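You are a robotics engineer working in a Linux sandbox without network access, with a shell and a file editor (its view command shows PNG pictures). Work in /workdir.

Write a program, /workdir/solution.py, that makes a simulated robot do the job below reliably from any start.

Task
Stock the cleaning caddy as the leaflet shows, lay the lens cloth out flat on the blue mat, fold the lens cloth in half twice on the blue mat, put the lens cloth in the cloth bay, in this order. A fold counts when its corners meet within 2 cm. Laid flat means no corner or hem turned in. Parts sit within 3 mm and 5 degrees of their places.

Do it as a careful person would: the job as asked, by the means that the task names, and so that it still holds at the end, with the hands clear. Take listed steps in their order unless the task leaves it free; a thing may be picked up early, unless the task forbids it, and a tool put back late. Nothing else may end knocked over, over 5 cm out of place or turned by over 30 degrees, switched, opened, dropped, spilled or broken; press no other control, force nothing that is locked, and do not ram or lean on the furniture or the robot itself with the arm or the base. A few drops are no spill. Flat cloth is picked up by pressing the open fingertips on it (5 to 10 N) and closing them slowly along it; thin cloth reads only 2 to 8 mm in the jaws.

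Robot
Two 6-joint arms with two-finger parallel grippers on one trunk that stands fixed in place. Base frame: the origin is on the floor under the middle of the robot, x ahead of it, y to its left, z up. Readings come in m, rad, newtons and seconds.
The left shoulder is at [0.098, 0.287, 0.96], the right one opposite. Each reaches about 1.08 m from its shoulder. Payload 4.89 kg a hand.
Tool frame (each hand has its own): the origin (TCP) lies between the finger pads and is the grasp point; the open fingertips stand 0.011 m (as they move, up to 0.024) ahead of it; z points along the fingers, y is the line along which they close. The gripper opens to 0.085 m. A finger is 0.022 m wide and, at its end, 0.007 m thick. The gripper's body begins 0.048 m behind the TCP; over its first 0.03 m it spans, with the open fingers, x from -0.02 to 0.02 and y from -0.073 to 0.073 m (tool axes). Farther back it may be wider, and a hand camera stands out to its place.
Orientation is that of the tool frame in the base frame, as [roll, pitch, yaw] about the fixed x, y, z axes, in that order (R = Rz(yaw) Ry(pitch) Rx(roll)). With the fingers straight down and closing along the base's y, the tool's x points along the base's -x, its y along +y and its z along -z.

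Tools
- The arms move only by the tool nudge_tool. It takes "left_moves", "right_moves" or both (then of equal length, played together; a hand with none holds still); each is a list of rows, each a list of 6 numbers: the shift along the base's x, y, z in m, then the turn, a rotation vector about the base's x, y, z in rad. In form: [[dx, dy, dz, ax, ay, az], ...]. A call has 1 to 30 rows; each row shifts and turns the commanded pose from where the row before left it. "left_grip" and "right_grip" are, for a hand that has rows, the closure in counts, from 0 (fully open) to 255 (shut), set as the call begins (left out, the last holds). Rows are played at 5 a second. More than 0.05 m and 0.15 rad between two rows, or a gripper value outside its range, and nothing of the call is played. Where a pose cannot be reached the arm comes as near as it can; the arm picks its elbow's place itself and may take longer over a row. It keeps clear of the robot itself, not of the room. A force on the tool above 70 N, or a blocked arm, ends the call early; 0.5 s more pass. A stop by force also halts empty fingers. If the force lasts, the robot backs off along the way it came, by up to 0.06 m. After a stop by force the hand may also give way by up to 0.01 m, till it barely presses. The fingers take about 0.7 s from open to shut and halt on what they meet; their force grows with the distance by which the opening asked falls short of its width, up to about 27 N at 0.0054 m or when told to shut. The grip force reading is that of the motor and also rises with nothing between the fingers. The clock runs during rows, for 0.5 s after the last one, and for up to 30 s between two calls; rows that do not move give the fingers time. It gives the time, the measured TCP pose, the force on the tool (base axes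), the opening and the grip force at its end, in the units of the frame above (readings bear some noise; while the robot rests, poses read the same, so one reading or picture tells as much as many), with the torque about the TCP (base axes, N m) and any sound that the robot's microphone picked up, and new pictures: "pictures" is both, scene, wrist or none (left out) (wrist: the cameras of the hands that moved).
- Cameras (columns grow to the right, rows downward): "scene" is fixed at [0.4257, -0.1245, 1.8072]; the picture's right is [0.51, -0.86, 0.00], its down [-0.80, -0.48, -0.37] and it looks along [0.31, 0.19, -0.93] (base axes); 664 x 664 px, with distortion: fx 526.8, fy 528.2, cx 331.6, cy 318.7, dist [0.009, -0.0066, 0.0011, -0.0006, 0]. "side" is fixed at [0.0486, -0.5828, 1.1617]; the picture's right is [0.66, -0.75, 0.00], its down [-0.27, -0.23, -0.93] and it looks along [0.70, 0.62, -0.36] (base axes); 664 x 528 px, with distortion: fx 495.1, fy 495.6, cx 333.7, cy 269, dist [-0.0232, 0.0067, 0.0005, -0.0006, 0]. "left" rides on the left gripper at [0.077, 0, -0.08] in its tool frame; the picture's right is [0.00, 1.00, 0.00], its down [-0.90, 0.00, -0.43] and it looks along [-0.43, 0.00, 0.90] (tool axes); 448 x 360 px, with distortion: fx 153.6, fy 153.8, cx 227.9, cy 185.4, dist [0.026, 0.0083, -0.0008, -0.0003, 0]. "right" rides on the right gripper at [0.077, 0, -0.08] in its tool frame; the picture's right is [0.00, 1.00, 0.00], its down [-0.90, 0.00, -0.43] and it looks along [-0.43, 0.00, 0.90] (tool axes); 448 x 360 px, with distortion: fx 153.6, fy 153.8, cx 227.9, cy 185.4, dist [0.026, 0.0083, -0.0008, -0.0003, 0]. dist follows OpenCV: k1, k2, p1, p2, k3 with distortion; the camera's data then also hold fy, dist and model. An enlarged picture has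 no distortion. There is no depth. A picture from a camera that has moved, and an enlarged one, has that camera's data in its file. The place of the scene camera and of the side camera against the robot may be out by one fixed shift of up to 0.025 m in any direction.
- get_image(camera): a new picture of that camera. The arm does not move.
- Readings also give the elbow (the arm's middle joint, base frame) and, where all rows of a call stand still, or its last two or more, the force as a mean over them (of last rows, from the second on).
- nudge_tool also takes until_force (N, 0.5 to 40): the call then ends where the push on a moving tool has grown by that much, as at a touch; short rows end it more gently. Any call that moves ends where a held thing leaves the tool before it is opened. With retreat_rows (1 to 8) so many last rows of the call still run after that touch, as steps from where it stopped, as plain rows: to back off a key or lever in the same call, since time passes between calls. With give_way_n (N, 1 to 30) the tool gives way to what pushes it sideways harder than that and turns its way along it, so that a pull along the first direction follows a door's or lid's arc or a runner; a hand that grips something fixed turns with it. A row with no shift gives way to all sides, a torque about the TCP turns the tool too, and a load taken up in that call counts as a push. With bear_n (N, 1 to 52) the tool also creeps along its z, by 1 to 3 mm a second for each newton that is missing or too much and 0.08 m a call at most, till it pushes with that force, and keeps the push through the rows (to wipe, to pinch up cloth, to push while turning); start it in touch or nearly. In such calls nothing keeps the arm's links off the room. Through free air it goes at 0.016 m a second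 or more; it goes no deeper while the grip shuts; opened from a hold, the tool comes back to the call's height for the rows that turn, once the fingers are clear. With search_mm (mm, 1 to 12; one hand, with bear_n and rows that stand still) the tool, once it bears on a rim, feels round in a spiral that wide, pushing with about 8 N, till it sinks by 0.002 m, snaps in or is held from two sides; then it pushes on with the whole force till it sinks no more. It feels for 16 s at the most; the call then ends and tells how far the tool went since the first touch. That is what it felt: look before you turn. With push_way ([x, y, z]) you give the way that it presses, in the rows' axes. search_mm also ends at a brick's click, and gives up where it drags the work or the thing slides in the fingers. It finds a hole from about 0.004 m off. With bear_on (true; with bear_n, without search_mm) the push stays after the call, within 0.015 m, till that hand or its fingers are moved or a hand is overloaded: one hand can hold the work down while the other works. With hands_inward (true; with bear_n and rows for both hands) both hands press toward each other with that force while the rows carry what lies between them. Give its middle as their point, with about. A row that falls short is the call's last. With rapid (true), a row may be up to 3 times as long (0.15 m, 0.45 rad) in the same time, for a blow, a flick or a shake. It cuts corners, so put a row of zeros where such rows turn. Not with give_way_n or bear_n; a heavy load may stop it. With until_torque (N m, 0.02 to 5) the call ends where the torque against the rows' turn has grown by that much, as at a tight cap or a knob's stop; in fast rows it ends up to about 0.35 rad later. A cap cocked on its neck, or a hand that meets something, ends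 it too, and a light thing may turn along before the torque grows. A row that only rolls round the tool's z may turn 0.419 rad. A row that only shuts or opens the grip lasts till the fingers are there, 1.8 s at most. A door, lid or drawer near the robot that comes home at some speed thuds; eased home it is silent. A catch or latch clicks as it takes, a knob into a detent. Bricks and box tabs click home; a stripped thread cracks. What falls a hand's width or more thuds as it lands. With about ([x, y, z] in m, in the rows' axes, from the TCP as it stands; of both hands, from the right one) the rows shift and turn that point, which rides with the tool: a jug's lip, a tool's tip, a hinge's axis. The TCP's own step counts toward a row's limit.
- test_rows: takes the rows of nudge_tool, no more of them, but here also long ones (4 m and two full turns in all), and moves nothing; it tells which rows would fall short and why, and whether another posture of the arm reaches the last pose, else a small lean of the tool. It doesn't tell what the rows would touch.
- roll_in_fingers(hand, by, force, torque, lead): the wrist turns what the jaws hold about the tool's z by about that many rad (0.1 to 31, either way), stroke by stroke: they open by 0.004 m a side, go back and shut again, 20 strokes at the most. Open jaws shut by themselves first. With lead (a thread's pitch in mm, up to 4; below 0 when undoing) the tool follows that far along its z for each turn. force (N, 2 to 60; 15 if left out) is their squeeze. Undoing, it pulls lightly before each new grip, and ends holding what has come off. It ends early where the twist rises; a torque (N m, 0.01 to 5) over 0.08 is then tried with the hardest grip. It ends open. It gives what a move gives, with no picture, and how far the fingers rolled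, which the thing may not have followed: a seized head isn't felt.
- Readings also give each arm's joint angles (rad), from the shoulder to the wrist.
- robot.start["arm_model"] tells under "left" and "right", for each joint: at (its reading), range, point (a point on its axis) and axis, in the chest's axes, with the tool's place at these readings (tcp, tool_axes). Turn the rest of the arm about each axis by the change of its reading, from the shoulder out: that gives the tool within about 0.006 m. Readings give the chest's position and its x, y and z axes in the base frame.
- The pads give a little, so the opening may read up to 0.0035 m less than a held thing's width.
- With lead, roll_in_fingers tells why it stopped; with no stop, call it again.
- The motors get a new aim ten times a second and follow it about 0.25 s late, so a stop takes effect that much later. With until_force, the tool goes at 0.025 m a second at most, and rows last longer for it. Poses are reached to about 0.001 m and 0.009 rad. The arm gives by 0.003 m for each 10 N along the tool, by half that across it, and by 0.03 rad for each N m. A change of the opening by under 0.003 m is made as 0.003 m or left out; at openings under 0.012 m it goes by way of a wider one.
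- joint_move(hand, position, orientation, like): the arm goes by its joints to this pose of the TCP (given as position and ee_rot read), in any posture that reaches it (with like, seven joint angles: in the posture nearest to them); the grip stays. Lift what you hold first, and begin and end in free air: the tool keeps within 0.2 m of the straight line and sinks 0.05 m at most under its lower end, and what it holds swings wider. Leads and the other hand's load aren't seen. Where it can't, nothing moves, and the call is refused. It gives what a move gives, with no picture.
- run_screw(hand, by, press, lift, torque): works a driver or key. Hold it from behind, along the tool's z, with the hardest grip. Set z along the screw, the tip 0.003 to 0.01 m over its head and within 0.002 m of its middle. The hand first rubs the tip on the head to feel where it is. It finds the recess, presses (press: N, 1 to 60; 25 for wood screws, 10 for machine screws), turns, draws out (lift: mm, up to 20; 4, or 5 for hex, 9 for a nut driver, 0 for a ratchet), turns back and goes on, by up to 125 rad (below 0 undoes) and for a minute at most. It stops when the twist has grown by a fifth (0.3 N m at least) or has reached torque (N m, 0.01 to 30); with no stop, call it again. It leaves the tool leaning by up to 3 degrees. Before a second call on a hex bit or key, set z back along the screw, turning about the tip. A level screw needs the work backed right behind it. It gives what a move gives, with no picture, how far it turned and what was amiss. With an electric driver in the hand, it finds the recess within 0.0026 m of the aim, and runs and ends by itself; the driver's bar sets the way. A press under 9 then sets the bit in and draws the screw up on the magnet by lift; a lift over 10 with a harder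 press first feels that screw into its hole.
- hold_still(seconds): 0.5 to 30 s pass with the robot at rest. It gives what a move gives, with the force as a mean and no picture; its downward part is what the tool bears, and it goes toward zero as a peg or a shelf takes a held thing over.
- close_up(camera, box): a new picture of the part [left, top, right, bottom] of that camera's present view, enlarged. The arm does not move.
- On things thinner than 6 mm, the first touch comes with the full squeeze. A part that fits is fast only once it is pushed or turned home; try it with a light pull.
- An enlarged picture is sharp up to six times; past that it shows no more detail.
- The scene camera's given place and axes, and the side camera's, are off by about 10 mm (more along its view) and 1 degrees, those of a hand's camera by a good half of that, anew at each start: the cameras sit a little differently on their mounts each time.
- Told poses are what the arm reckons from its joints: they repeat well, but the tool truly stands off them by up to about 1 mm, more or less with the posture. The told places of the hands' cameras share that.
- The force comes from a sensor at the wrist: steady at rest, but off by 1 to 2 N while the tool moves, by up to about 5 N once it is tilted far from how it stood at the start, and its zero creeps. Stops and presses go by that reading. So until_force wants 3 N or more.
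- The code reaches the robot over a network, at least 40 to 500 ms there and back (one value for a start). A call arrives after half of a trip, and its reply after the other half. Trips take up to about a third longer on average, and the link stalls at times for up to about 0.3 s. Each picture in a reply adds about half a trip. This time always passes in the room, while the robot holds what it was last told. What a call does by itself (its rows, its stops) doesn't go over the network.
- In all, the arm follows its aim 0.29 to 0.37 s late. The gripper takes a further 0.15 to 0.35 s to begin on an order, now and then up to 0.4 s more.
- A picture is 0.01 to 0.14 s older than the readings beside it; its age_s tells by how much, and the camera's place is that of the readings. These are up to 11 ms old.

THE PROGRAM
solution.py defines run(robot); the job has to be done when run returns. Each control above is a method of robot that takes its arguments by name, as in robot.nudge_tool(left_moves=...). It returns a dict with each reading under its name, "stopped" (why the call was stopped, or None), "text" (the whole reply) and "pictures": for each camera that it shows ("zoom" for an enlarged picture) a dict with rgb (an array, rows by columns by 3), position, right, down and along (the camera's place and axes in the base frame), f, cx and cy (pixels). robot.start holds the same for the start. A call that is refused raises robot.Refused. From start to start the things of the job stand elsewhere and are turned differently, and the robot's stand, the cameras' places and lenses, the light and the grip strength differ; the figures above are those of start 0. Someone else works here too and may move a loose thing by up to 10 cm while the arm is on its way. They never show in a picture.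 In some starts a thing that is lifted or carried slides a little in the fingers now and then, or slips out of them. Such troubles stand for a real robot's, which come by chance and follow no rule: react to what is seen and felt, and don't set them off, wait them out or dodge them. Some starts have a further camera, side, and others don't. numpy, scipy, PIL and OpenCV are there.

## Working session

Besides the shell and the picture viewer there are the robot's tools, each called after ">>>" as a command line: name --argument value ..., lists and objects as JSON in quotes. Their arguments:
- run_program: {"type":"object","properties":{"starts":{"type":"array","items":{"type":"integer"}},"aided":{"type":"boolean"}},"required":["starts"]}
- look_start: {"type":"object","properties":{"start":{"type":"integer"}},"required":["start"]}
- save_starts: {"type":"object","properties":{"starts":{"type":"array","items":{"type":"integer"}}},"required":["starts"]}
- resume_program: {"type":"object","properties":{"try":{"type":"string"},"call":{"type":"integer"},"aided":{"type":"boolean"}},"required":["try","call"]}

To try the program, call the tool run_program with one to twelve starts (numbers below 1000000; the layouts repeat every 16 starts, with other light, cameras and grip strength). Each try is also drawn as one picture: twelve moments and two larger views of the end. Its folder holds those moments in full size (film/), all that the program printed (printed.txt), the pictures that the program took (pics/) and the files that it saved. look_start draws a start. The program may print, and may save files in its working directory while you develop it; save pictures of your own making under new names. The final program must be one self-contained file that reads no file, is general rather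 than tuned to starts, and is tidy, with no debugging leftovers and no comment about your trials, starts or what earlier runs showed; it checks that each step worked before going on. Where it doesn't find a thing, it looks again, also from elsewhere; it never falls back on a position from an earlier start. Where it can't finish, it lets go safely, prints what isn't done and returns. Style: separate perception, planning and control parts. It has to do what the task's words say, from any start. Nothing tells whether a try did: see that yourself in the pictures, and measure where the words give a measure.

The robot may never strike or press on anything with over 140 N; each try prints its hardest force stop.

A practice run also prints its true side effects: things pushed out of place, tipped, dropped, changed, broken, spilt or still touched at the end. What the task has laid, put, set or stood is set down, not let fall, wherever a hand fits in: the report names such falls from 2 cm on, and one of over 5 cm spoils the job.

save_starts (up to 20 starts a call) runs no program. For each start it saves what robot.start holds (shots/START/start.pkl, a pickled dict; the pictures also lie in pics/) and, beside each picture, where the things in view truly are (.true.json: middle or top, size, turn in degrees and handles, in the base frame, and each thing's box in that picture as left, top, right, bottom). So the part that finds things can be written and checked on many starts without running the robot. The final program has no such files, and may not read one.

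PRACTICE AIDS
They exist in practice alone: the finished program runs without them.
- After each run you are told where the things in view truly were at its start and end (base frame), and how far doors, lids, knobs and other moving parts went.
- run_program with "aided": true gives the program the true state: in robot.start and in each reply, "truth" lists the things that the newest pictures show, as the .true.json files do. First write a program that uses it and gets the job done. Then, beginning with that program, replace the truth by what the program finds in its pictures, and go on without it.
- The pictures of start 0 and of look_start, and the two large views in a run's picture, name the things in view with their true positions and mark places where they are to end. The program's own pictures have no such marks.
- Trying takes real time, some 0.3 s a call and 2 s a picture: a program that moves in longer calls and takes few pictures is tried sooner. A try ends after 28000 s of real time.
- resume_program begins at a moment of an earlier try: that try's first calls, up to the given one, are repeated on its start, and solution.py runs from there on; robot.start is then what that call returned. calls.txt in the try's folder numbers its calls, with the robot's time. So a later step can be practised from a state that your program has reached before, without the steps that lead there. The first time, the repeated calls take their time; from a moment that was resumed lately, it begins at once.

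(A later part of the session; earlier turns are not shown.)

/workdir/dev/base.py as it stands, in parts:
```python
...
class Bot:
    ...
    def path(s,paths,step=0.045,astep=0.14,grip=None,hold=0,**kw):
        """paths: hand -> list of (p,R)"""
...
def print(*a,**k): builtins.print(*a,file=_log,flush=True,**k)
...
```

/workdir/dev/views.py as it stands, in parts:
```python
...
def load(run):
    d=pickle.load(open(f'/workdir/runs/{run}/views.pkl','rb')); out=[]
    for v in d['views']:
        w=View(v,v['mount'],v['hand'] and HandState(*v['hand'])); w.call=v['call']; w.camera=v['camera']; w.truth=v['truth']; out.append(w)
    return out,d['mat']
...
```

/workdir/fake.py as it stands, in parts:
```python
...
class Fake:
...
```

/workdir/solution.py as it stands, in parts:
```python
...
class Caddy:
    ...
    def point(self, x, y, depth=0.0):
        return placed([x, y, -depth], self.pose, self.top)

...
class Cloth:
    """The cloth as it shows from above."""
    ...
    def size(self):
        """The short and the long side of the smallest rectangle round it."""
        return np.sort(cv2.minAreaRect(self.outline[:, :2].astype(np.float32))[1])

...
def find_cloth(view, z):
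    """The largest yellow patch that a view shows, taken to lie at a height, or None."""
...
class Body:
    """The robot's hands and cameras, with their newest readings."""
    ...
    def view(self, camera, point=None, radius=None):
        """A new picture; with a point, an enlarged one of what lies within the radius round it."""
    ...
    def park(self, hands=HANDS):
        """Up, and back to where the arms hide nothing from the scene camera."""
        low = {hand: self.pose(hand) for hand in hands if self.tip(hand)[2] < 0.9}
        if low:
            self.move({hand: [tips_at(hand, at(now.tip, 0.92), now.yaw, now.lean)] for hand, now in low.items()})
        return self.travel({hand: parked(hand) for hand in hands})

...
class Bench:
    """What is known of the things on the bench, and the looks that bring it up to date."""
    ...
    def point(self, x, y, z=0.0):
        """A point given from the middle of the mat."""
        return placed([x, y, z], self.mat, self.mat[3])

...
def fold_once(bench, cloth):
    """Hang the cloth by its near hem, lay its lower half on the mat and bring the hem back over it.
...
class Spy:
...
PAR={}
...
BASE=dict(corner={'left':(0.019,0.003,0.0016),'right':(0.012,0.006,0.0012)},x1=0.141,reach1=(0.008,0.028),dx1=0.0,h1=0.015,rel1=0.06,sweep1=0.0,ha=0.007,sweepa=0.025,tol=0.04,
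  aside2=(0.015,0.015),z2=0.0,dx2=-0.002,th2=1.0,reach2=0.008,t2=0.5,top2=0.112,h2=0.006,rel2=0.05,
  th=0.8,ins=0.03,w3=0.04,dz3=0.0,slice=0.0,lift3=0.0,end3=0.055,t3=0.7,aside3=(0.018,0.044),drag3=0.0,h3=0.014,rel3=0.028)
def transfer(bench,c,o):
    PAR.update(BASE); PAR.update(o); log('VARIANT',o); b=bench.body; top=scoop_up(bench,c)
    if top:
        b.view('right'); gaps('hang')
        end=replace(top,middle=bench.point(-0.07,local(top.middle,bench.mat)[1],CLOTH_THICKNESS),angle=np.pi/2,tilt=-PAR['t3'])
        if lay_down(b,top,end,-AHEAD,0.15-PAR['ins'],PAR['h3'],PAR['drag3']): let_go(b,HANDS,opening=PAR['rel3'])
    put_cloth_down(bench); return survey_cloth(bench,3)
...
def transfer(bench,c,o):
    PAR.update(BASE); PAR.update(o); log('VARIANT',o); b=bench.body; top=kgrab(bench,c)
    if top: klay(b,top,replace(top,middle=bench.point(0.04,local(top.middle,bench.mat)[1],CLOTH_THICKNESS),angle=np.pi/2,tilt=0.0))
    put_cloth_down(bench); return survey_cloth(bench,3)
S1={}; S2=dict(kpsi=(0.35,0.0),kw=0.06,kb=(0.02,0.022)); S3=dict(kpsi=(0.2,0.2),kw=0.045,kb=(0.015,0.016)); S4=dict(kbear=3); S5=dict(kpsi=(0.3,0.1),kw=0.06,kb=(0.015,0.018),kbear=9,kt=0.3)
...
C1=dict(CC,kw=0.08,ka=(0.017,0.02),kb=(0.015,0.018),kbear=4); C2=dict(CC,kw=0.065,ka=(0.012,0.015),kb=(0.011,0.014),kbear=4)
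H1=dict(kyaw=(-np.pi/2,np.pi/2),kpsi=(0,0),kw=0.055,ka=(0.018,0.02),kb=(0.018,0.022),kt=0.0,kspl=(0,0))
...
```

```bash
cd /workdir && cat > /tmp/dry2.py <<'E'
import sys,os; sys.path.insert(0,'/workdir'); os.chdir('/tmp/dry_start1')
from fake import *
exec(open('/workdir/solution.py').read())
R=sys.argv[1]; f=Fake(R); S=[v for v in f.V if v['camera']=='scene']; PAR.update(BASE)
b=Body(Spy(f)); bench=Bench(b); bench.mat=pickle.load(open(f'/workdir/runs/{R}/views.pkl','rb'))['mat']; b.mounts['scene'][:]=S[-1]['mount']
def getc(v): f.cur=v; return find_cloth(b.view('scene',bench.point(0,0),0.2),0.745)
bench.edge=-0.2203
cs=[(v,getc(v)) for v in S if v['truth'].get('lens cloth') and v['call']>40]
Cloth.unmoved=lambda *a:True
def show(tag):
    print(tag,f.t); 
    for p,R_ in f.trace: print('  ',np.round(p['left'],3),np.round(p['right'],3),np.round(R_['left'][:,2],2),np.round(R_['right'][:,2],2))
    f.trace.clear()
v,c=[(v,c) for v,c in cs if c and c.spread>0.9][1]; f.cur=v; b.park(); fold_once(bench,c); b.park(); show('F1')
for o in (S1,C1,H1):
    v,c=[(v,c) for v,c in cs if c and c.size[1]<0.2][1]; f.cur=v; transfer(bench,c,o); show('F3')
E
python3 /tmp/dry2.py 040_start2; grep -E 'kposes|far ends' /tmp/dry_start1/log.txt; python3 /tmp/dry2.py 040_start1 >/dev/null;  grep -E 'kposes|far ends' /tmp/dry_start1/log.txt
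```

```text
F1 41.199999999999996
   [0.42 0.5  1.05] [ 0.42 -0.5   1.05] [-0. -0. -1.] [-0. -0. -1.]
   [0.722 0.069 0.858] [ 0.712 -0.2    0.858] [-0.  0. -1.] [ 0. -0. -1.]
   [0.722 0.069 0.793] [ 0.712 -0.2    0.793] [-0.  0. -1.] [ 0. -0. -1.]
   [0.722 0.069 0.77 ] [ 0.712 -0.2    0.77 ] [-0.  0. -1.] [ 0. -0. -1.]
   [0.722 0.069 0.77 ] [ 0.712 -0.2    0.77 ] [-0.  0. -1.] [ 0. -0. -1.]
   [0.722 0.069 0.77 ] [ 0.712 -0.2    0.77 ] [-0.  0. -1.] [ 0. -0. -1.]
   [0.722 0.069 0.79 ] [ 0.712 -0.2    0.79 ] [-0.  0. -1.] [ 0. -0. -1.]
   [ 0.649 -0.135  1.066] [ 0.917 -0.137  1.065] [ 0.08 -0.   -1.  ] [ 0.27  0.06 -0.96]
   [ 0.649 -0.135  1.066] [ 0.917 -0.137  1.065] [ 0.08 -0.   -1.  ] [ 0.27  0.06 -0.96]
   [0.652 0.095 0.87 ] [0.914 0.091 0.868] [ 0. -0. -1.] [ 0.41  0.17 -0.9 ]
   [0.652 0.095 0.87 ] [0.914 0.091 0.868] [ 0. -0. -1.] [ 0.41  0.17 -0.9 ]
   [ 0.651 -0.046  0.8  ] [ 0.92  -0.037  0.8  ] [ 0. -0. -1.] [ 0.17  0.05 -0.98]
   [ 0.651 -0.069  0.78 ] [ 0.92  -0.058  0.782] [ 0. -0. -1.] [ 0.14  0.04 -0.99]
   [ 0.652 -0.089  0.78 ] [ 0.921 -0.078  0.782] [ 0. -0. -1.] [ 0.14  0.04 -0.99]
   [ 0.652 -0.089  0.82 ] [ 0.921 -0.078  0.822] [ 0. -0. -1.] [ 0.14  0.04 -0.99]
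   [ 0.652 -0.089  0.943] [ 0.92  -0.078  0.943] [ 0. -0. -1.] [ 0.19  0.05 -0.98]
   [0.42 0.5  1.05] [ 0.92  -0.078  0.943] [ 0. -0. -1.] [ 0.19  0.05 -0.98]
   [0.42 0.5  1.05] [ 0.42 -0.5   1.05] [ 0. -0. -1.] [ 0.  0. -1.]
F3 68.00000000000001
   [0.925 0.064 0.866] [ 0.923 -0.064  0.861] [ 0.08 -0.3  -0.95] [ 0.14  0.11 -0.98]
   [0.925 0.064 0.806] [ 0.924 -0.064  0.801] [ 0.04 -0.3  -0.95] [ 0.1   0.1  -0.99]
   [0.925 0.064 0.779] [ 0.924 -0.064  0.775] [ 0.04 -0.3  -0.95] [ 0.1   0.1  -0.99]
   [0.925 0.064 0.779] [ 0.924 -0.064  0.775] [ 0.04 -0.3  -0.95] [ 0.1   0.1  -0.99]
   [0.925 0.064 0.779] [ 0.924 -0.064  0.775] [ 0.04 -0.3  -0.95] [ 0.1   0.1  -0.99]
   [0.925 0.064 0.799] [ 0.924 -0.064  0.795] [ 0.04 -0.3  -0.95] [ 0.1   0.1  -0.99]
   [0.803 0.061 0.941] [ 0.803 -0.066  0.941] [ 0.56 -0.19 -0.81] [ 0.56  0.19 -0.81]
   [0.803 0.061 0.941] [ 0.803 -0.066  0.941] [ 0.56 -0.19 -0.81] [ 0.56  0.19 -0.81]
   [0.906 0.061 0.781] [ 0.906 -0.066  0.781] [-0.   -0.2  -0.98] [-0.    0.2  -0.98]
   [0.909 0.061 0.777] [ 0.909 -0.066  0.777] [ 0.   -0.2  -0.98] [ 0.    0.2  -0.98]
   [0.909 0.061 0.777] [ 0.909 -0.066  0.777] [ 0.   -0.2  -0.98] [ 0.    0.2  -0.98]
   [0.909 0.061 0.817] [ 0.909 -0.066  0.817] [ 0.   -0.2  -0.98] [ 0.    0.2  -0.98]
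   [0.907 0.062 0.942] [ 0.907 -0.067  0.942] [ 0.1  -0.22 -0.97] [ 0.1   0.22 -0.97]
   [0.42 0.5  1.05] [ 0.42 -0.5   1.05] [ 0.  0. -1.] [ 0.  0. -1.]
F3 95.40000000000005
   [0.926 0.061 0.865] [ 0.925 -0.065  0.865] [ 0.13 -0.14 -0.98] [ 0.13  0.14 -0.98]
   [0.927 0.061 0.805] [ 0.926 -0.064  0.805] [ 0.11 -0.14 -0.98] [ 0.09  0.13 -0.99]
   [0.927 0.061 0.772] [ 0.926 -0.064  0.771] [ 0.11 -0.14 -0.98] [ 0.09  0.13 -0.99]
   [0.927 0.061 0.772] [ 0.926 -0.064  0.771] [ 0.11 -0.14 -0.98] [ 0.09  0.13 -0.99]
   [0.927 0.061 0.772] [ 0.926 -0.064  0.771] [ 0.11 -0.14 -0.98] [ 0.09  0.13 -0.99]
   [0.927 0.061 0.792] [ 0.926 -0.064  0.791] [ 0.11 -0.14 -0.98] [ 0.09  0.13 -0.99]
   [0.815 0.061 0.945] [ 0.814 -0.063  0.945] [ 0.2  -0.1  -0.98] [ 0.2   0.1  -0.98]
   [0.815 0.061 0.945] [ 0.814 -0.063  0.945] [ 0.2  -0.1  -0.98] [ 0.2   0.1  -0.98]
   [0.905 0.061 0.781] [ 0.905 -0.063  0.781] [ 0.02 -0.1  -0.99] [ 0.02  0.1  -0.99]
   [0.908 0.061 0.777] [ 0.908 -0.063  0.777] [ 0.04 -0.11 -0.99] [ 0.04  0.11 -0.99]
   [0.908 0.061 0.777] [ 0.908 -0.063  0.777] [ 0.04 -0.11 -0.99] [ 0.04  0.11 -0.99]
   [0.908 0.061 0.817] [ 0.908 -0.063  0.817] [ 0.04 -0.11 -0.99] [ 0.04  0.11 -0.99]
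   [0.906 0.062 0.943] [ 0.906 -0.064  0.943] [ 0.13 -0.13 -0.98] [ 0.13  0.13 -0.98]
   [0.42 0.5  1.05] [ 0.42 -0.5   1.05] [ 0.  0. -1.] [ 0.  0. -1.]
F3 122.20000000000007
   [0.924 0.056 0.862] [ 0.924 -0.058  0.862] [ 0.17 -0.05 -0.98] [ 0.17  0.04 -0.98]
   [0.925 0.056 0.803] [ 0.925 -0.058  0.802] [ 0.15 -0.04 -0.99] [ 0.14  0.03 -0.99]
   [0.925 0.056 0.775] [ 0.925 -0.058  0.775] [ 0.15 -0.04 -0.99] [ 0.14  0.03 -0.99]
   [0.925 0.056 0.775] [ 0.925 -0.058  0.775] [ 0.15 -0.04 -0.99] [ 0.14  0.03 -0.99]
   [0.925 0.056 0.775] [ 0.925 -0.058  0.775] [ 0.15 -0.04 -0.99] [ 0.14  0.03 -0.99]
   [0.925 0.056 0.795] [ 0.925 -0.058  0.795] [ 0.15 -0.04 -0.99] [ 0.14  0.03 -0.99]
   [0.818 0.056 0.945] [ 0.818 -0.058  0.945] [-0.   -0.04 -1.  ] [ 0.    0.04 -1.  ]
   [0.818 0.056 0.945] [ 0.818 -0.058  0.945] [-0.   -0.04 -1.  ] [ 0.    0.04 -1.  ]
   [0.904 0.055 0.782] [ 0.904 -0.058  0.782] [ 0.08 -0.02 -1.  ] [ 0.08  0.02 -1.  ]
   [0.907 0.055 0.776] [ 0.907 -0.058  0.776] [ 0.08 -0.02 -1.  ] [ 0.08  0.02 -1.  ]
   [0.907 0.055 0.776] [ 0.907 -0.058  0.776] [ 0.08 -0.02 -1.  ] [ 0.08  0.02 -1.  ]
   [0.907 0.055 0.816] [ 0.907 -0.058  0.816] [ 0.08 -0.02 -1.  ] [ 0.08  0.02 -1.  ]
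   [0.905 0.056 0.943] [ 0.905 -0.059  0.943] [ 0.17 -0.05 -0.98] [ 0.17  0.05 -0.98]
   [0.42 0.5  1.05] [ 0.42 -0.5   1.05] [ 0. -0. -1.] [-0.  0. -1.]
   far ends: right-T [[-58, -153, -11], [-51, 138, -3], [248, 134, -1], [237, -162, 2]]
   kposes [array([-0.3 , -0.04]), array([ 0.1, -0.1])] apart 0.009
   far ends: right-T [[9, -11, -17], [16, -7, 2], [13, 1, 2], [4, -12, -12]]
   kposes [array([-0.14, -0.11]), array([ 0.13, -0.1 ])] apart 0.029
   far ends: right-T [[9, -11, -17], [16, -7, 2], [13, 1, 2], [4, -12, -12]]
   kposes [array([-0.04, -0.15]), array([ 0.04, -0.14])] apart 0.022
   far ends: right-T [[-69, -135, -7], [-63, 161, 0], [238, 164, 2], [232, -133, 2]]
   kposes [array([-0.3 ,  0.01]), array([ 0.1, -0. ])] apart 0.009
   far ends: right-T [[1, -1, -12], [11, -6, 2], [6, 2, 1], [2, -5, -5]]
   kposes [array([-0.1 ,  0.04]), array([0.09, 0.08])] apart 0.020
   far ends: right-T [[1, -1, -12], [11, -6, 2], [6, 2, 1], [2, -5, -5]]
   kposes [array([-0.,  0.]), array([ 0., -0.])] apart 0.001
```

>>> run_program --starts '[1,17,33,49,14,30,46,2,18,34,62,12]' --aided true

```text
start 1: the program ran to its end; ended at 319 s after 191 calls; force stops 0; side effects: cc cleaner on the floor; cc rinse on the floor; cc swabs on the floor; cc brush on the floor; cc loupe on the floor; cc tissue on the floor; picture: runs/041_start1/film.png
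truly, at the start (base frame, m): cleaning caddy middle [0.748, -0.5, 0.755], turned 2.0 degrees; lens cleaner bottle middle [0.803, 0.126, 0.786], turned 124.0 degrees; rinse bottle middle [0.762, 0.287, 0.786], turned 41.0 degrees; air blower middle [0.738, 0.406, 0.801], turned -100.0 degrees; swab tube middle [0.842, 0.359, 0.782], turned -139.0 degrees; lens brush middle [0.694, 0.305, 0.787], turned 165.0 degrees; loupe middle [0.661, 0.241, 0.767], turned -180.0 degrees; lens tissue pack middle [0.66, 0.157, 0.776], turned -102.0 degrees; lens cloth middle [0.906, 0.209, 0.747], its own corners [[0.894, 0.301, 0.756], [0.889, 0.083, 0.741], [0.914, 0.247, 0.744], [0.916, 0.154, 0.757]], 35% lying open; blue mat top [0.818, -0.125, 0.742], turned -90.0 degrees; cloth bay top [0.75, -0.566, 0.744], turned 2.0 degrees
truly, at the end (base frame, m): cleaning caddy middle [0.748, -0.5, 0.755], turned 2.0 degrees; lens cleaner bottle middle [0.5, 0.138, 0.018], turned -141.0 degrees; rinse bottle middle [0.396, 0.405, 0.018], turned 122.0 degrees; air blower middle [0.738, 0.406, 0.801], turned -100.0 degrees; swab tube middle [0.642, 1.102, 0.015], turned 94.0 degrees; lens brush middle [0.424, 0.598, 0.012], turned -167.0 degrees; loupe middle [0.476, 0.27, 0.027], turned -178.0 degrees; lens tissue pack middle [0.48, 0.208, 0.036], turned -115.0 degrees; lens cloth middle [0.802, -0.025, 0.75], its own corners [[0.882, -0.1, 0.764], [0.798, 0.053, 0.743], [0.883, -0.094, 0.752], [0.875, -0.098, 0.759]], 27% lying open; blue mat top [0.818, -0.125, 0.742], turned -90.0 degrees; cloth bay top [0.75, -0.566, 0.744], turned 2.0 degrees

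start 17: the program ran to its end; ended at 325 s after 187 calls; force stops 0; side effects: cc cleaner on the floor; cc rinse on the floor; cc swabs on the floor; cc brush on the floor; cc loupe on the floor; cc tissue on the floor; picture: runs/041_start17/film.png
truly, at the start (base frame, m): cleaning caddy middle [0.748, -0.5, 0.755], turned 2.0 degrees; lens cleaner bottle middle [0.803, 0.126, 0.786], turned 124.0 degrees; rinse bottle middle [0.762, 0.287, 0.786], turned 41.0 degrees; air blower middle [0.738, 0.406, 0.801], turned -100.0 degrees; swab tube middle [0.842, 0.359, 0.782], turned -139.0 degrees; lens brush middle [0.694, 0.305, 0.787], turned 165.0 degrees; loupe middle [0.661, 0.241, 0.767], turned -180.0 degrees; lens tissue pack middle [0.66, 0.157, 0.776], turned -102.0 degrees; lens cloth middle [0.906, 0.209, 0.747], its own corners [[0.894, 0.301, 0.756], [0.889, 0.083, 0.741], [0.914, 0.247, 0.744], [0.916, 0.154, 0.757]], 35% lying open; blue mat top [0.818, -0.125, 0.742], turned -90.0 degrees; cloth bay top [0.75, -0.566, 0.744], turned 2.0 degrees
truly, at the end (base frame, m): cleaning caddy middle [0.748, -0.5, 0.755], turned 2.0 degrees; lens cleaner bottle middle [0.538, 0.18, 0.018], turned 94.0 degrees; rinse bottle middle [0.223, 0.448, 0.018], turned -2.0 degrees; air blower middle [0.738, 0.406, 0.801], turned -100.0 degrees; swab tube middle [0.32, 0.597, 0.015], turned -151.0 degrees; lens brush middle [0.406, 0.574, 0.012], turned -160.0 degrees; loupe middle [0.491, 0.335, 0.027], turned -179.0 degrees; lens tissue pack middle [0.49, 0.434, 0.028], turned 14.0 degrees; lens cloth middle [0.788, -0.036, 0.753], its own corners [[0.888, -0.093, 0.763], [0.796, -0.104, 0.743], [0.875, -0.101, 0.759], [0.873, -0.096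, 0.77]], 28% lying open; blue mat top [0.818, -0.125, 0.742], turned -90.0 degrees; cloth bay top [0.75, -0.566, 0.744], turned 2.0 degrees

start 33: the program ran to its end; ended at 347 s after 191 calls; force stops 0; side effects: cc cleaner on the floor; cc rinse on the floor; cc swabs on the floor; cc brush on the floor; cc loupe on the floor; cc tissue on the floor; picture: runs/041_start33/film.png
truly, at the start (base frame, m): cleaning caddy middle [0.748, -0.5, 0.755], turned 2.0 degrees; lens cleaner bottle middle [0.803, 0.126, 0.786], turned 124.0 degrees; rinse bottle middle [0.762, 0.287, 0.786], turned 41.0 degrees; air blower middle [0.738, 0.406, 0.801], turned -100.0 degrees; swab tube middle [0.842, 0.359, 0.782], turned -139.0 degrees; lens brush middle [0.694, 0.305, 0.787], turned 165.0 degrees; loupe middle [0.661, 0.241, 0.767], turned -180.0 degrees; lens tissue pack middle [0.66, 0.157, 0.776], turned -102.0 degrees; lens cloth middle [0.906, 0.209, 0.747], its own corners [[0.894, 0.301, 0.756], [0.889, 0.083, 0.741], [0.914, 0.247, 0.744], [0.916, 0.154, 0.757]], 35% lying open; blue mat top [0.818, -0.125, 0.742], turned -90.0 degrees; cloth bay top [0.75, -0.566, 0.744], turned 2.0 degrees
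truly, at the end (base frame, m): cleaning caddy middle [0.748, -0.5, 0.755], turned 2.0 degrees; lens cleaner bottle middle [0.524, 0.061, 0.018], turned -163.0 degrees; rinse bottle middle [0.44, 0.296, 0.018], turned 144.0 degrees; air blower middle [0.738, 0.406, 0.801], turned -100.0 degrees; swab tube middle [0.463, 0.36, 0.015], turned 54.0 degrees; lens brush middle [0.528, 0.421, 0.012], turned 140.0 degrees; loupe middle [0.43, 0.595, 0.021], turned -169.0 degrees; lens tissue pack middle [0.481, 0.206, 0.036], turned -112.0 degrees; lens cloth middle [0.8, -0.015, 0.756], its own corners [[0.881, -0.084, 0.765], [0.767, 0.059, 0.743], [0.864, -0.085, 0.746], [0.877, -0.081, 0.745]], 23% lying open; blue mat top [0.818, -0.125, 0.742], turned -90.0 degrees; cloth bay top [0.75, -0.566, 0.744], turned 2.0 degrees

start 49: the program ran to its end; ended at 172 s after 113 calls; force stops 0; side effects: cc cleaner on the floor; cc rinse on the floor; cc swabs on the floor; cc brush on the floor; cc loupe on the floor; cc tissue on the floor; picture: runs/041_start49/film.png
truly, at the start (base frame, m): cleaning caddy middle [0.748, -0.5, 0.755], turned 2.0 degrees; lens cleaner bottle middle [0.803, 0.126, 0.786], turned 124.0 degrees; rinse bottle middle [0.762, 0.287, 0.786], turned 41.0 degrees; air blower middle [0.738, 0.406, 0.801], turned -100.0 degrees; swab tube middle [0.842, 0.359, 0.782], turned -139.0 degrees; lens brush middle [0.694, 0.305, 0.787], turned 165.0 degrees; loupe middle [0.661, 0.241, 0.767], turned -180.0 degrees; lens tissue pack middle [0.66, 0.157, 0.776], turned -102.0 degrees; lens cloth middle [0.906, 0.209, 0.747], its own corners [[0.894, 0.301, 0.756], [0.889, 0.083, 0.741], [0.914, 0.247, 0.744], [0.916,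 0.154, 0.757]], 35% lying open; blue mat top [0.818, -0.125, 0.742], turned -90.0 degrees; cloth bay top [0.75, -0.566, 0.744], turned 2.0 degrees
truly, at the end (base frame, m): cleaning caddy middle [0.748, -0.5, 0.755], turned 2.0 degrees; lens cleaner bottle middle [0.488, 0.095, 0.018], turned 180.0 degrees; rinse bottle middle [0.429, 0.347, 0.018], turned 133.0 degrees; air blower middle [0.738, 0.406, 0.801], turned -100.0 degrees; swab tube middle [0.379, 0.055, 0.015], turned 25.0 degrees; lens brush middle [0.654, 0.398, 0.012], turned -83.0 degrees; loupe middle [0.481, 0.292, 0.027], turned -179.0 degrees; lens tissue pack middle [0.591, 0.452, 0.011], turned 169.0 degrees; lens cloth middle [0.75, -0.131, 0.753], its own corners [[0.805, -0.185, 0.744], [0.737, 0.073, 0.747], [0.732, -0.204, 0.743], [0.701, -0.299, 0.743]], 45% lying open; blue mat top [0.818, -0.125, 0.742], turned -90.0 degrees; cloth bay top [0.75, -0.566, 0.744], turned 2.0 degrees

start 14: the program ran to its end; ended at 349 s after 208 calls; force stops 0; side effects: cc cleaner on the floor; cc rinse on the floor; cc blower on the floor; cc swabs on the floor; cc loupe on the floor; cc tissue on the floor; picture: runs/041_start14/film.png
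truly, at the start (base frame, m): cleaning caddy middle [0.79, -0.414, 0.755], turned 96.0 degrees; lens cleaner bottle middle [0.714, 0.153, 0.786], turned -45.0 degrees; rinse bottle middle [0.643, 0.147, 0.786], turned -80.0 degrees; air blower middle [0.799, 0.206, 0.801], turned -88.0 degrees; swab tube middle [0.646, 0.393, 0.782], turned -19.0 degrees; lens brush middle [0.775, 0.454, 0.787], turned 88.0 degrees; loupe middle [0.757, 0.372, 0.767], turned 134.0 degrees; lens tissue pack middle [0.684, 0.22, 0.776], turned -158.0 degrees; lens cloth middle [0.906, 0.259, 0.747], its own corners [[0.894, 0.351, 0.756], [0.889, 0.133, 0.741], [0.914, 0.297, 0.744], [0.916, 0.204, 0.757]], 35% lying open; blue mat top [0.818, -0.075, 0.742], turned -90.0 degrees; cloth bay top [0.855, -0.406, 0.744], turned 96.0 degrees
truly, at the end (base frame, m): cleaning caddy middle [0.79, -0.414, 0.755], turned 96.0 degrees; lens cleaner bottle middle [0.479, 0.203, 0.046], turned -44.0 degrees; rinse bottle middle [0.381, 0.488, 0.018], turned 173.0 degrees; air blower middle [0.5, 0.713, 0.024], turned -3.0 degrees; swab tube middle [1.23, 0.013, 0.015], turned 158.0 degrees; lens brush middle [0.775, 0.454, 0.787], turned 88.0 degrees; loupe middle [0.206, 0.576, 0.021], turned 61.0 degrees; lens tissue pack middle [0.289, 0.053, 0.011], turned 113.0 degrees; lens cloth middle [0.795, 0.016, 0.755], its own corners [[0.886, -0.053, 0.758], [0.764, 0.069, 0.743], [0.772, 0.049, 0.743], [0.885, -0.05, 0.746]], 26% lying open; blue mat top [0.818, -0.075, 0.742], turned -90.0 degrees; cloth bay top [0.855, -0.406, 0.744], turned 96.0 degrees

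start 30: the program ran to its end; ended at 353 s after 173 calls; force stops 0; side effects: cc cleaner on the floor; cc rinse on the floor; cc blower on the floor; cc swabs on the floor; cc loupe on the floor; cc tissue on the floor; picture: runs/041_start30/film.png
truly, at the start (base frame, m): cleaning caddy middle [0.79, -0.413, 0.755], turned 96.0 degrees; lens cleaner bottle middle [0.713, 0.153, 0.786], turned -45.0 degrees; rinse bottle middle [0.643, 0.147, 0.786], turned -80.0 degrees; air blower middle [0.799, 0.206, 0.801], turned -88.0 degrees; swab tube middle [0.646, 0.393, 0.782], turned -19.0 degrees; lens brush middle [0.775, 0.454, 0.787], turned 88.0 degrees; loupe middle [0.757, 0.372, 0.767], turned 134.0 degrees; lens tissue pack middle [0.684, 0.22, 0.776], turned -158.0 degrees; lens cloth middle [0.906, 0.26, 0.747], its own corners [[0.894, 0.352, 0.756], [0.889, 0.134, 0.741], [0.914, 0.298, 0.744], [0.916, 0.205, 0.757]], 35% lying open; blue mat top [0.818, -0.075, 0.742], turned -90.0 degrees; cloth bay top [0.855, -0.406, 0.744], turned 96.0 degrees
truly, at the end (base frame, m): cleaning caddy middle [0.79, -0.413, 0.755], turned 96.0 degrees; lens cleaner bottle middle [0.511, 0.366, 0.018], turned -11.0 degrees; rinse bottle middle [0.505, 0.079, 0.018], turned 11.0 degrees; air blower middle [0.605, 0.672, 0.024], turned -17.0 degrees; swab tube middle [0.395, 0.463, 0.015], turned 64.0 degrees; lens brush middle [0.775, 0.454, 0.787], turned 88.0 degrees; loupe middle [0.481, 0.422, 0.027], turned 128.0 degrees; lens tissue pack middle [0.931, 0.421, 0.028], turned 18.0 degrees; lens cloth middle [0.66, 0.047, 0.754], its own corners [[0.779, -0.028, 0.751], [0.762, 0.18, 0.741], [0.67, -0.02, 0.773], [0.644, -0.092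, 0.776]], 41% lying open; blue mat top [0.818, -0.075, 0.742], turned -90.0 degrees; cloth bay top [0.855, -0.406, 0.744], turned 96.0 degrees

start 46: the program ran to its end; ended at 352 s after 171 calls; force stops 0; side effects: cc cleaner on the floor; cc rinse on the floor; cc blower on the floor; cc swabs on the floor; cc tissue on the floor; cc rinse was dropped, not set down; picture: runs/041_start46/film.png
truly, at the start (base frame, m): cleaning caddy middle [0.79, -0.414, 0.755], turned 96.0 degrees; lens cleaner bottle middle [0.714, 0.153, 0.786], turned -45.0 degrees; rinse bottle middle [0.643, 0.147, 0.786], turned -80.0 degrees; air blower middle [0.799, 0.206, 0.801], turned -88.0 degrees; swab tube middle [0.646, 0.393, 0.782], turned -19.0 degrees; lens brush middle [0.775, 0.454, 0.787], turned 88.0 degrees; loupe middle [0.757, 0.372, 0.767], turned 134.0 degrees; lens tissue pack middle [0.684, 0.22, 0.776], turned -158.0 degrees; lens cloth middle [0.906, 0.259, 0.747], its own corners [[0.894, 0.351, 0.756], [0.889, 0.133, 0.741], [0.914, 0.297, 0.744], [0.916, 0.204, 0.757]], 35% lying open; blue mat top [0.818, -0.075, 0.742], turned -90.0 degrees; cloth bay top [0.855, -0.406, 0.744], turned 96.0 degrees
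truly, at the end (base frame, m): cleaning caddy middle [0.79, -0.414, 0.755], turned 96.0 degrees; lens cleaner bottle middle [0.48, 0.202, 0.046], turned -85.0 degrees; rinse bottle middle [0.226, 0.193, 0.018], turned -96.0 degrees; air blower middle [0.384, 0.319, 0.024], turned -124.0 degrees; swab tube middle [0.505, 0.393, 0.015], turned 27.0 degrees; lens brush middle [0.775, 0.454, 0.787], turned 88.0 degrees; loupe middle [0.668, 0.391, 0.761], turned 55.0 degrees; lens tissue pack middle [0.728, 0.273, 0.036], turned -179.0 degrees; lens cloth middle [0.791, -0.004, 0.752], its own corners [[0.875, -0.055, 0.763], [0.811, -0.082, 0.747], [0.884, -0.062, 0.749], [0.88, -0.064, 0.749]], 27% lying open; blue mat top [0.818, -0.075, 0.742], turned -90.0 degrees; cloth bay top [0.855, -0.406, 0.744], turned 96.0 degrees; leaflet middle [1.152, -0.174, 0.873], turned -84.0 degrees

start 2: the program ran to its end; ended at 322 s after 200 calls; force stops 0; side effects: cc cleaner on the floor; cc rinse on the floor; cc swabs on the floor; cc loupe on the floor; cc tissue on the floor; picture: runs/041_start2/film.png
truly, at the start (base frame, m): cleaning caddy middle [0.825, -0.462, 0.755], turned 7.0 degrees; lens cleaner bottle middle [0.737, 0.232, 0.786], turned -125.0 degrees; rinse bottle middle [0.705, 0.131, 0.787], turned -165.0 degrees; air blower middle [0.877, 0.423, 0.801], turned 94.0 degrees; swab tube middle [0.677, 0.19, 0.782], turned 110.0 degrees; lens brush middle [0.914, 0.489, 0.787], turned 180.0 degrees; loupe middle [0.718, 0.394, 0.767], turned -62.0 degrees; lens tissue pack middle [0.818, 0.272, 0.776], turned 48.0 degrees; lens cloth middle [0.956, 0.259, 0.747], its own corners [[0.944, 0.351, 0.756], [0.939, 0.133,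 0.741], [0.964, 0.297, 0.744], [0.966, 0.204, 0.757]], 35% lying open; blue mat top [0.868, -0.075, 0.742], turned -90.0 degrees; cloth bay top [0.834, -0.528, 0.744], turned 7.0 degrees
truly, at the end (base frame, m): cleaning caddy middle [0.825, -0.462, 0.755], turned 7.0 degrees; lens cleaner bottle middle [0.418, 0.251, 0.018], turned -63.0 degrees; rinse bottle middle [0.483, 0.201, 0.046], turned 158.0 degrees; air blower middle [0.877, 0.423, 0.801], turned 94.0 degrees; swab tube middle [0.472, -0.126, 0.015], turned 177.0 degrees; lens brush middle [0.914, 0.489, 0.787], turned 180.0 degrees; loupe middle [0.274, 0.266, 0.021], turned -54.0 degrees; lens tissue pack middle [0.479, 0.323, 0.036], turned 48.0 degrees; lens cloth middle [0.838, 0.001, 0.756], its own corners [[0.912, -0.092, 0.743], [0.803, 0.079, 0.743], [0.848, 0.062, 0.743], [0.928, -0.076, 0.754]], 28% lying open; blue mat top [0.868, -0.075, 0.742], turned -90.0 degrees; cloth bay top [0.834, -0.528, 0.744], turned 7.0 degrees

start 18: the program ran to its end; ended at 319 s after 195 calls; force stops 0; side effects: cc cleaner on the floor; cc rinse on the floor; cc swabs on the floor; cc loupe on the floor; cc tissue on the floor; picture: runs/041_start18/film.png
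truly, at the start (base frame, m): cleaning caddy middle [0.825, -0.462, 0.755], turned 7.0 degrees; lens cleaner bottle middle [0.737, 0.232, 0.786], turned -125.0 degrees; rinse bottle middle [0.705, 0.131, 0.787], turned -165.0 degrees; air blower middle [0.877, 0.423, 0.801], turned 94.0 degrees; swab tube middle [0.677, 0.19, 0.782], turned 110.0 degrees; lens brush middle [0.914, 0.489, 0.787], turned 180.0 degrees; loupe middle [0.718, 0.394, 0.767], turned -62.0 degrees; lens tissue pack middle [0.818, 0.272, 0.776], turned 48.0 degrees; lens cloth middle [0.956, 0.259, 0.747], its own corners [[0.944, 0.351, 0.756], [0.939, 0.133, 0.741], [0.964, 0.297, 0.744], [0.966, 0.204, 0.757]], 35% lying open; blue mat top [0.868, -0.075, 0.742], turned -90.0 degrees; cloth bay top [0.834, -0.528, 0.744], turned 7.0 degrees
truly, at the end (base frame, m): cleaning caddy middle [0.825, -0.462, 0.755], turned 7.0 degrees; lens cleaner bottle middle [0.483, 0.229, 0.018], turned -173.0 degrees; rinse bottle middle [0.472, 0.128, 0.018], turned 170.0 degrees; air blower middle [0.877, 0.423, 0.801], turned 94.0 degrees; swab tube middle [0.758, 0.129, 0.015], turned -25.0 degrees; lens brush middle [0.914, 0.489, 0.787], turned 180.0 degrees; loupe middle [0.48, 0.445, 0.027], turned -49.0 degrees; lens tissue pack middle [0.449, 0.295, 0.028], turned 177.0 degrees; lens cloth middle [0.841, 0.029, 0.755], its own corners [[0.93, -0.044, 0.76], [0.781, 0.104, 0.757], [0.795, 0.095, 0.743], [0.934, -0.046, 0.744]], 27% lying open; blue mat top [0.868, -0.075, 0.742], turned -90.0 degrees; cloth bay top [0.834, -0.528, 0.744], turned 7.0 degrees

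start 34: the program ran to its end; ended at 312 s after 188 calls; force stops 0; side effects: cc cleaner on the floor; cc rinse on the floor; cc swabs on the floor; cc loupe on the floor; cc tissue on the floor; picture: runs/041_start34/film.png
truly, at the start (base frame, m): cleaning caddy middle [0.825, -0.462, 0.755], turned 7.0 degrees; lens cleaner bottle middle [0.737, 0.232, 0.786], turned -125.0 degrees; rinse bottle middle [0.705, 0.131, 0.787], turned -165.0 degrees; air blower middle [0.877, 0.423, 0.801], turned 94.0 degrees; swab tube middle [0.677, 0.19, 0.782], turned 110.0 degrees; lens brush middle [0.914, 0.489, 0.787], turned 180.0 degrees; loupe middle [0.718, 0.394, 0.767], turned -62.0 degrees; lens tissue pack middle [0.818, 0.272, 0.776], turned 48.0 degrees; lens cloth middle [0.956, 0.259, 0.747], its own corners [[0.944, 0.351, 0.756], [0.939, 0.133, 0.741], [0.964, 0.297, 0.744], [0.966, 0.204, 0.757]], 35% lying open; blue mat top [0.868, -0.075, 0.742], turned -90.0 degrees; cloth bay top [0.834, -0.528, 0.744], turned 7.0 degrees
truly, at the end (base frame, m): cleaning caddy middle [0.825, -0.462, 0.755], turned 7.0 degrees; lens cleaner bottle middle [0.524, 0.24, 0.018], turned -126.0 degrees; rinse bottle middle [0.481, 0.198, 0.046], turned 167.0 degrees; air blower middle [0.877, 0.423, 0.801], turned 94.0 degrees; swab tube middle [0.472, 0.0, 0.015], turned 176.0 degrees; lens brush middle [0.914, 0.489, 0.787], turned 180.0 degrees; loupe middle [0.48, 0.443, 0.027], turned -37.0 degrees; lens tissue pack middle [0.518, 0.311, 0.011], turned 56.0 degrees; lens cloth middle [0.835, 0.034, 0.757], its own corners [[0.94, -0.055, 0.751], [0.787, 0.1, 0.743], [0.81, 0.094, 0.744], [0.816, 0.092, 0.743]], 24% lying open;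 blue mat top [0.868, -0.075, 0.742], turned -90.0 degrees; cloth bay top [0.834, -0.528, 0.744], turned 7.0 degrees

start 62: the program ran to its end; ended at 351 s after 188 calls; force stops 0; side effects: cc cleaner on the floor; cc rinse on the floor; cc blower on the floor; cc swabs on the floor; cc loupe on the floor; cc tissue on the floor; picture: runs/041_start62/film.png
truly, at the start (base frame, m): cleaning caddy middle [0.79, -0.413, 0.755], turned 96.0 degrees; lens cleaner bottle middle [0.713, 0.153, 0.786], turned -45.0 degrees; rinse bottle middle [0.643, 0.147, 0.786], turned -80.0 degrees; air blower middle [0.799, 0.206, 0.801], turned -88.0 degrees; swab tube middle [0.646, 0.393, 0.782], turned -19.0 degrees; lens brush middle [0.775, 0.454, 0.787], turned 88.0 degrees; loupe middle [0.757, 0.372, 0.767], turned 134.0 degrees; lens tissue pack middle [0.684, 0.22, 0.776], turned -158.0 degrees; lens cloth middle [0.906, 0.26, 0.747], its own corners [[0.894, 0.352, 0.756], [0.889, 0.134, 0.741], [0.914, 0.298, 0.744], [0.916, 0.205, 0.757]], 35% lying open; blue mat top [0.818, -0.075, 0.742], turned -90.0 degrees; cloth bay top [0.855, -0.406, 0.744], turned 96.0 degrees
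truly, at the end (base frame, m): cleaning caddy middle [0.79, -0.413, 0.755], turned 96.0 degrees; lens cleaner bottle middle [0.523, 0.145, 0.018], turned 73.0 degrees; rinse bottle middle [0.356, 0.316, 0.018], turned 17.0 degrees; air blower middle [0.487, 0.655, 0.024], turned -2.0 degrees; swab tube middle [0.763, 0.398, 0.015], turned -6.0 degrees; lens brush middle [0.775, 0.454, 0.787], turned 88.0 degrees; loupe middle [0.386, 0.132, 0.021], turned 2.0 degrees; lens tissue pack middle [0.323, 0.05, 0.011], turned 54.0 degrees; lens cloth middle [0.782, -0.069, 0.749], its own corners [[0.674, -0.228, 0.779], [0.668, 0.06, 0.764], [0.926, 0.076, 0.748], [0.904, -0.222, 0.743]], 88% lying open; blue mat top [0.818, -0.075, 0.742], turned -90.0 degrees; cloth bay top [0.855, -0.406, 0.744], turned 96.0 degrees

start 12: the program ran to its end; ended at 337 s after 191 calls; force stops 0; side effects: cc cleaner on the floor; cc rinse on the floor; cc blower on the floor; cc swabs on the floor; cc brush on the floor; cc tissue on the floor; picture: runs/041_start12/film.png
truly, at the start (base frame, m): cleaning caddy middle [0.827, -0.33, 0.756], turned 19.0 degrees; lens cleaner bottle middle [0.735, 0.273, 0.786], turned 102.0 degrees; rinse bottle middle [0.644, 0.27, 0.786], turned -166.0 degrees; air blower middle [0.669, 0.445, 0.801], turned 72.0 degrees; swab tube middle [0.622, 0.335, 0.782], turned 141.0 degrees; lens brush middle [0.695, 0.374, 0.787], turned -179.0 degrees; loupe middle [0.676, 0.564, 0.767], turned 49.0 degrees; lens tissue pack middle [0.753, 0.347, 0.776], turned 173.0 degrees; lens cloth middle [0.907, 0.359, 0.747], its own corners [[0.894, 0.451, 0.756], [0.889, 0.233, 0.741], [0.914, 0.397, 0.744], [0.916, 0.304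, 0.757]], 35% lying open; blue mat top [0.818, 0.025, 0.742], turned -90.0 degrees; cloth bay top [0.849, -0.392, 0.745], turned 19.0 degrees
truly, at the end (base frame, m): cleaning caddy middle [0.827, -0.33, 0.756], turned 19.0 degrees; lens cleaner bottle middle [0.549, 0.411, 0.018], turned -40.0 degrees; rinse bottle middle [0.481, 0.319, 0.046], turned 167.0 degrees; air blower middle [0.577, -0.126, 0.024], turned 9.0 degrees; swab tube middle [0.569, 0.128, 0.015], turned -161.0 degrees; lens brush middle [-0.047, 0.497, 0.012], turned -19.0 degrees; loupe middle [0.676, 0.564, 0.767], turned 49.0 degrees; lens tissue pack middle [0.48, 0.396, 0.036], turned 163.0 degrees; lens cloth middle [0.808, -0.003, 0.753], its own corners [[0.885, -0.084, 0.765], [0.757, 0.065, 0.743], [0.874, -0.076, 0.753], [0.887, -0.082, 0.751]], 26% lying open; blue mat top [0.818, 0.025, 0.742], turned -90.0 degrees; cloth bay top [0.849, -0.392, 0.745], turned 19.0 degrees
```

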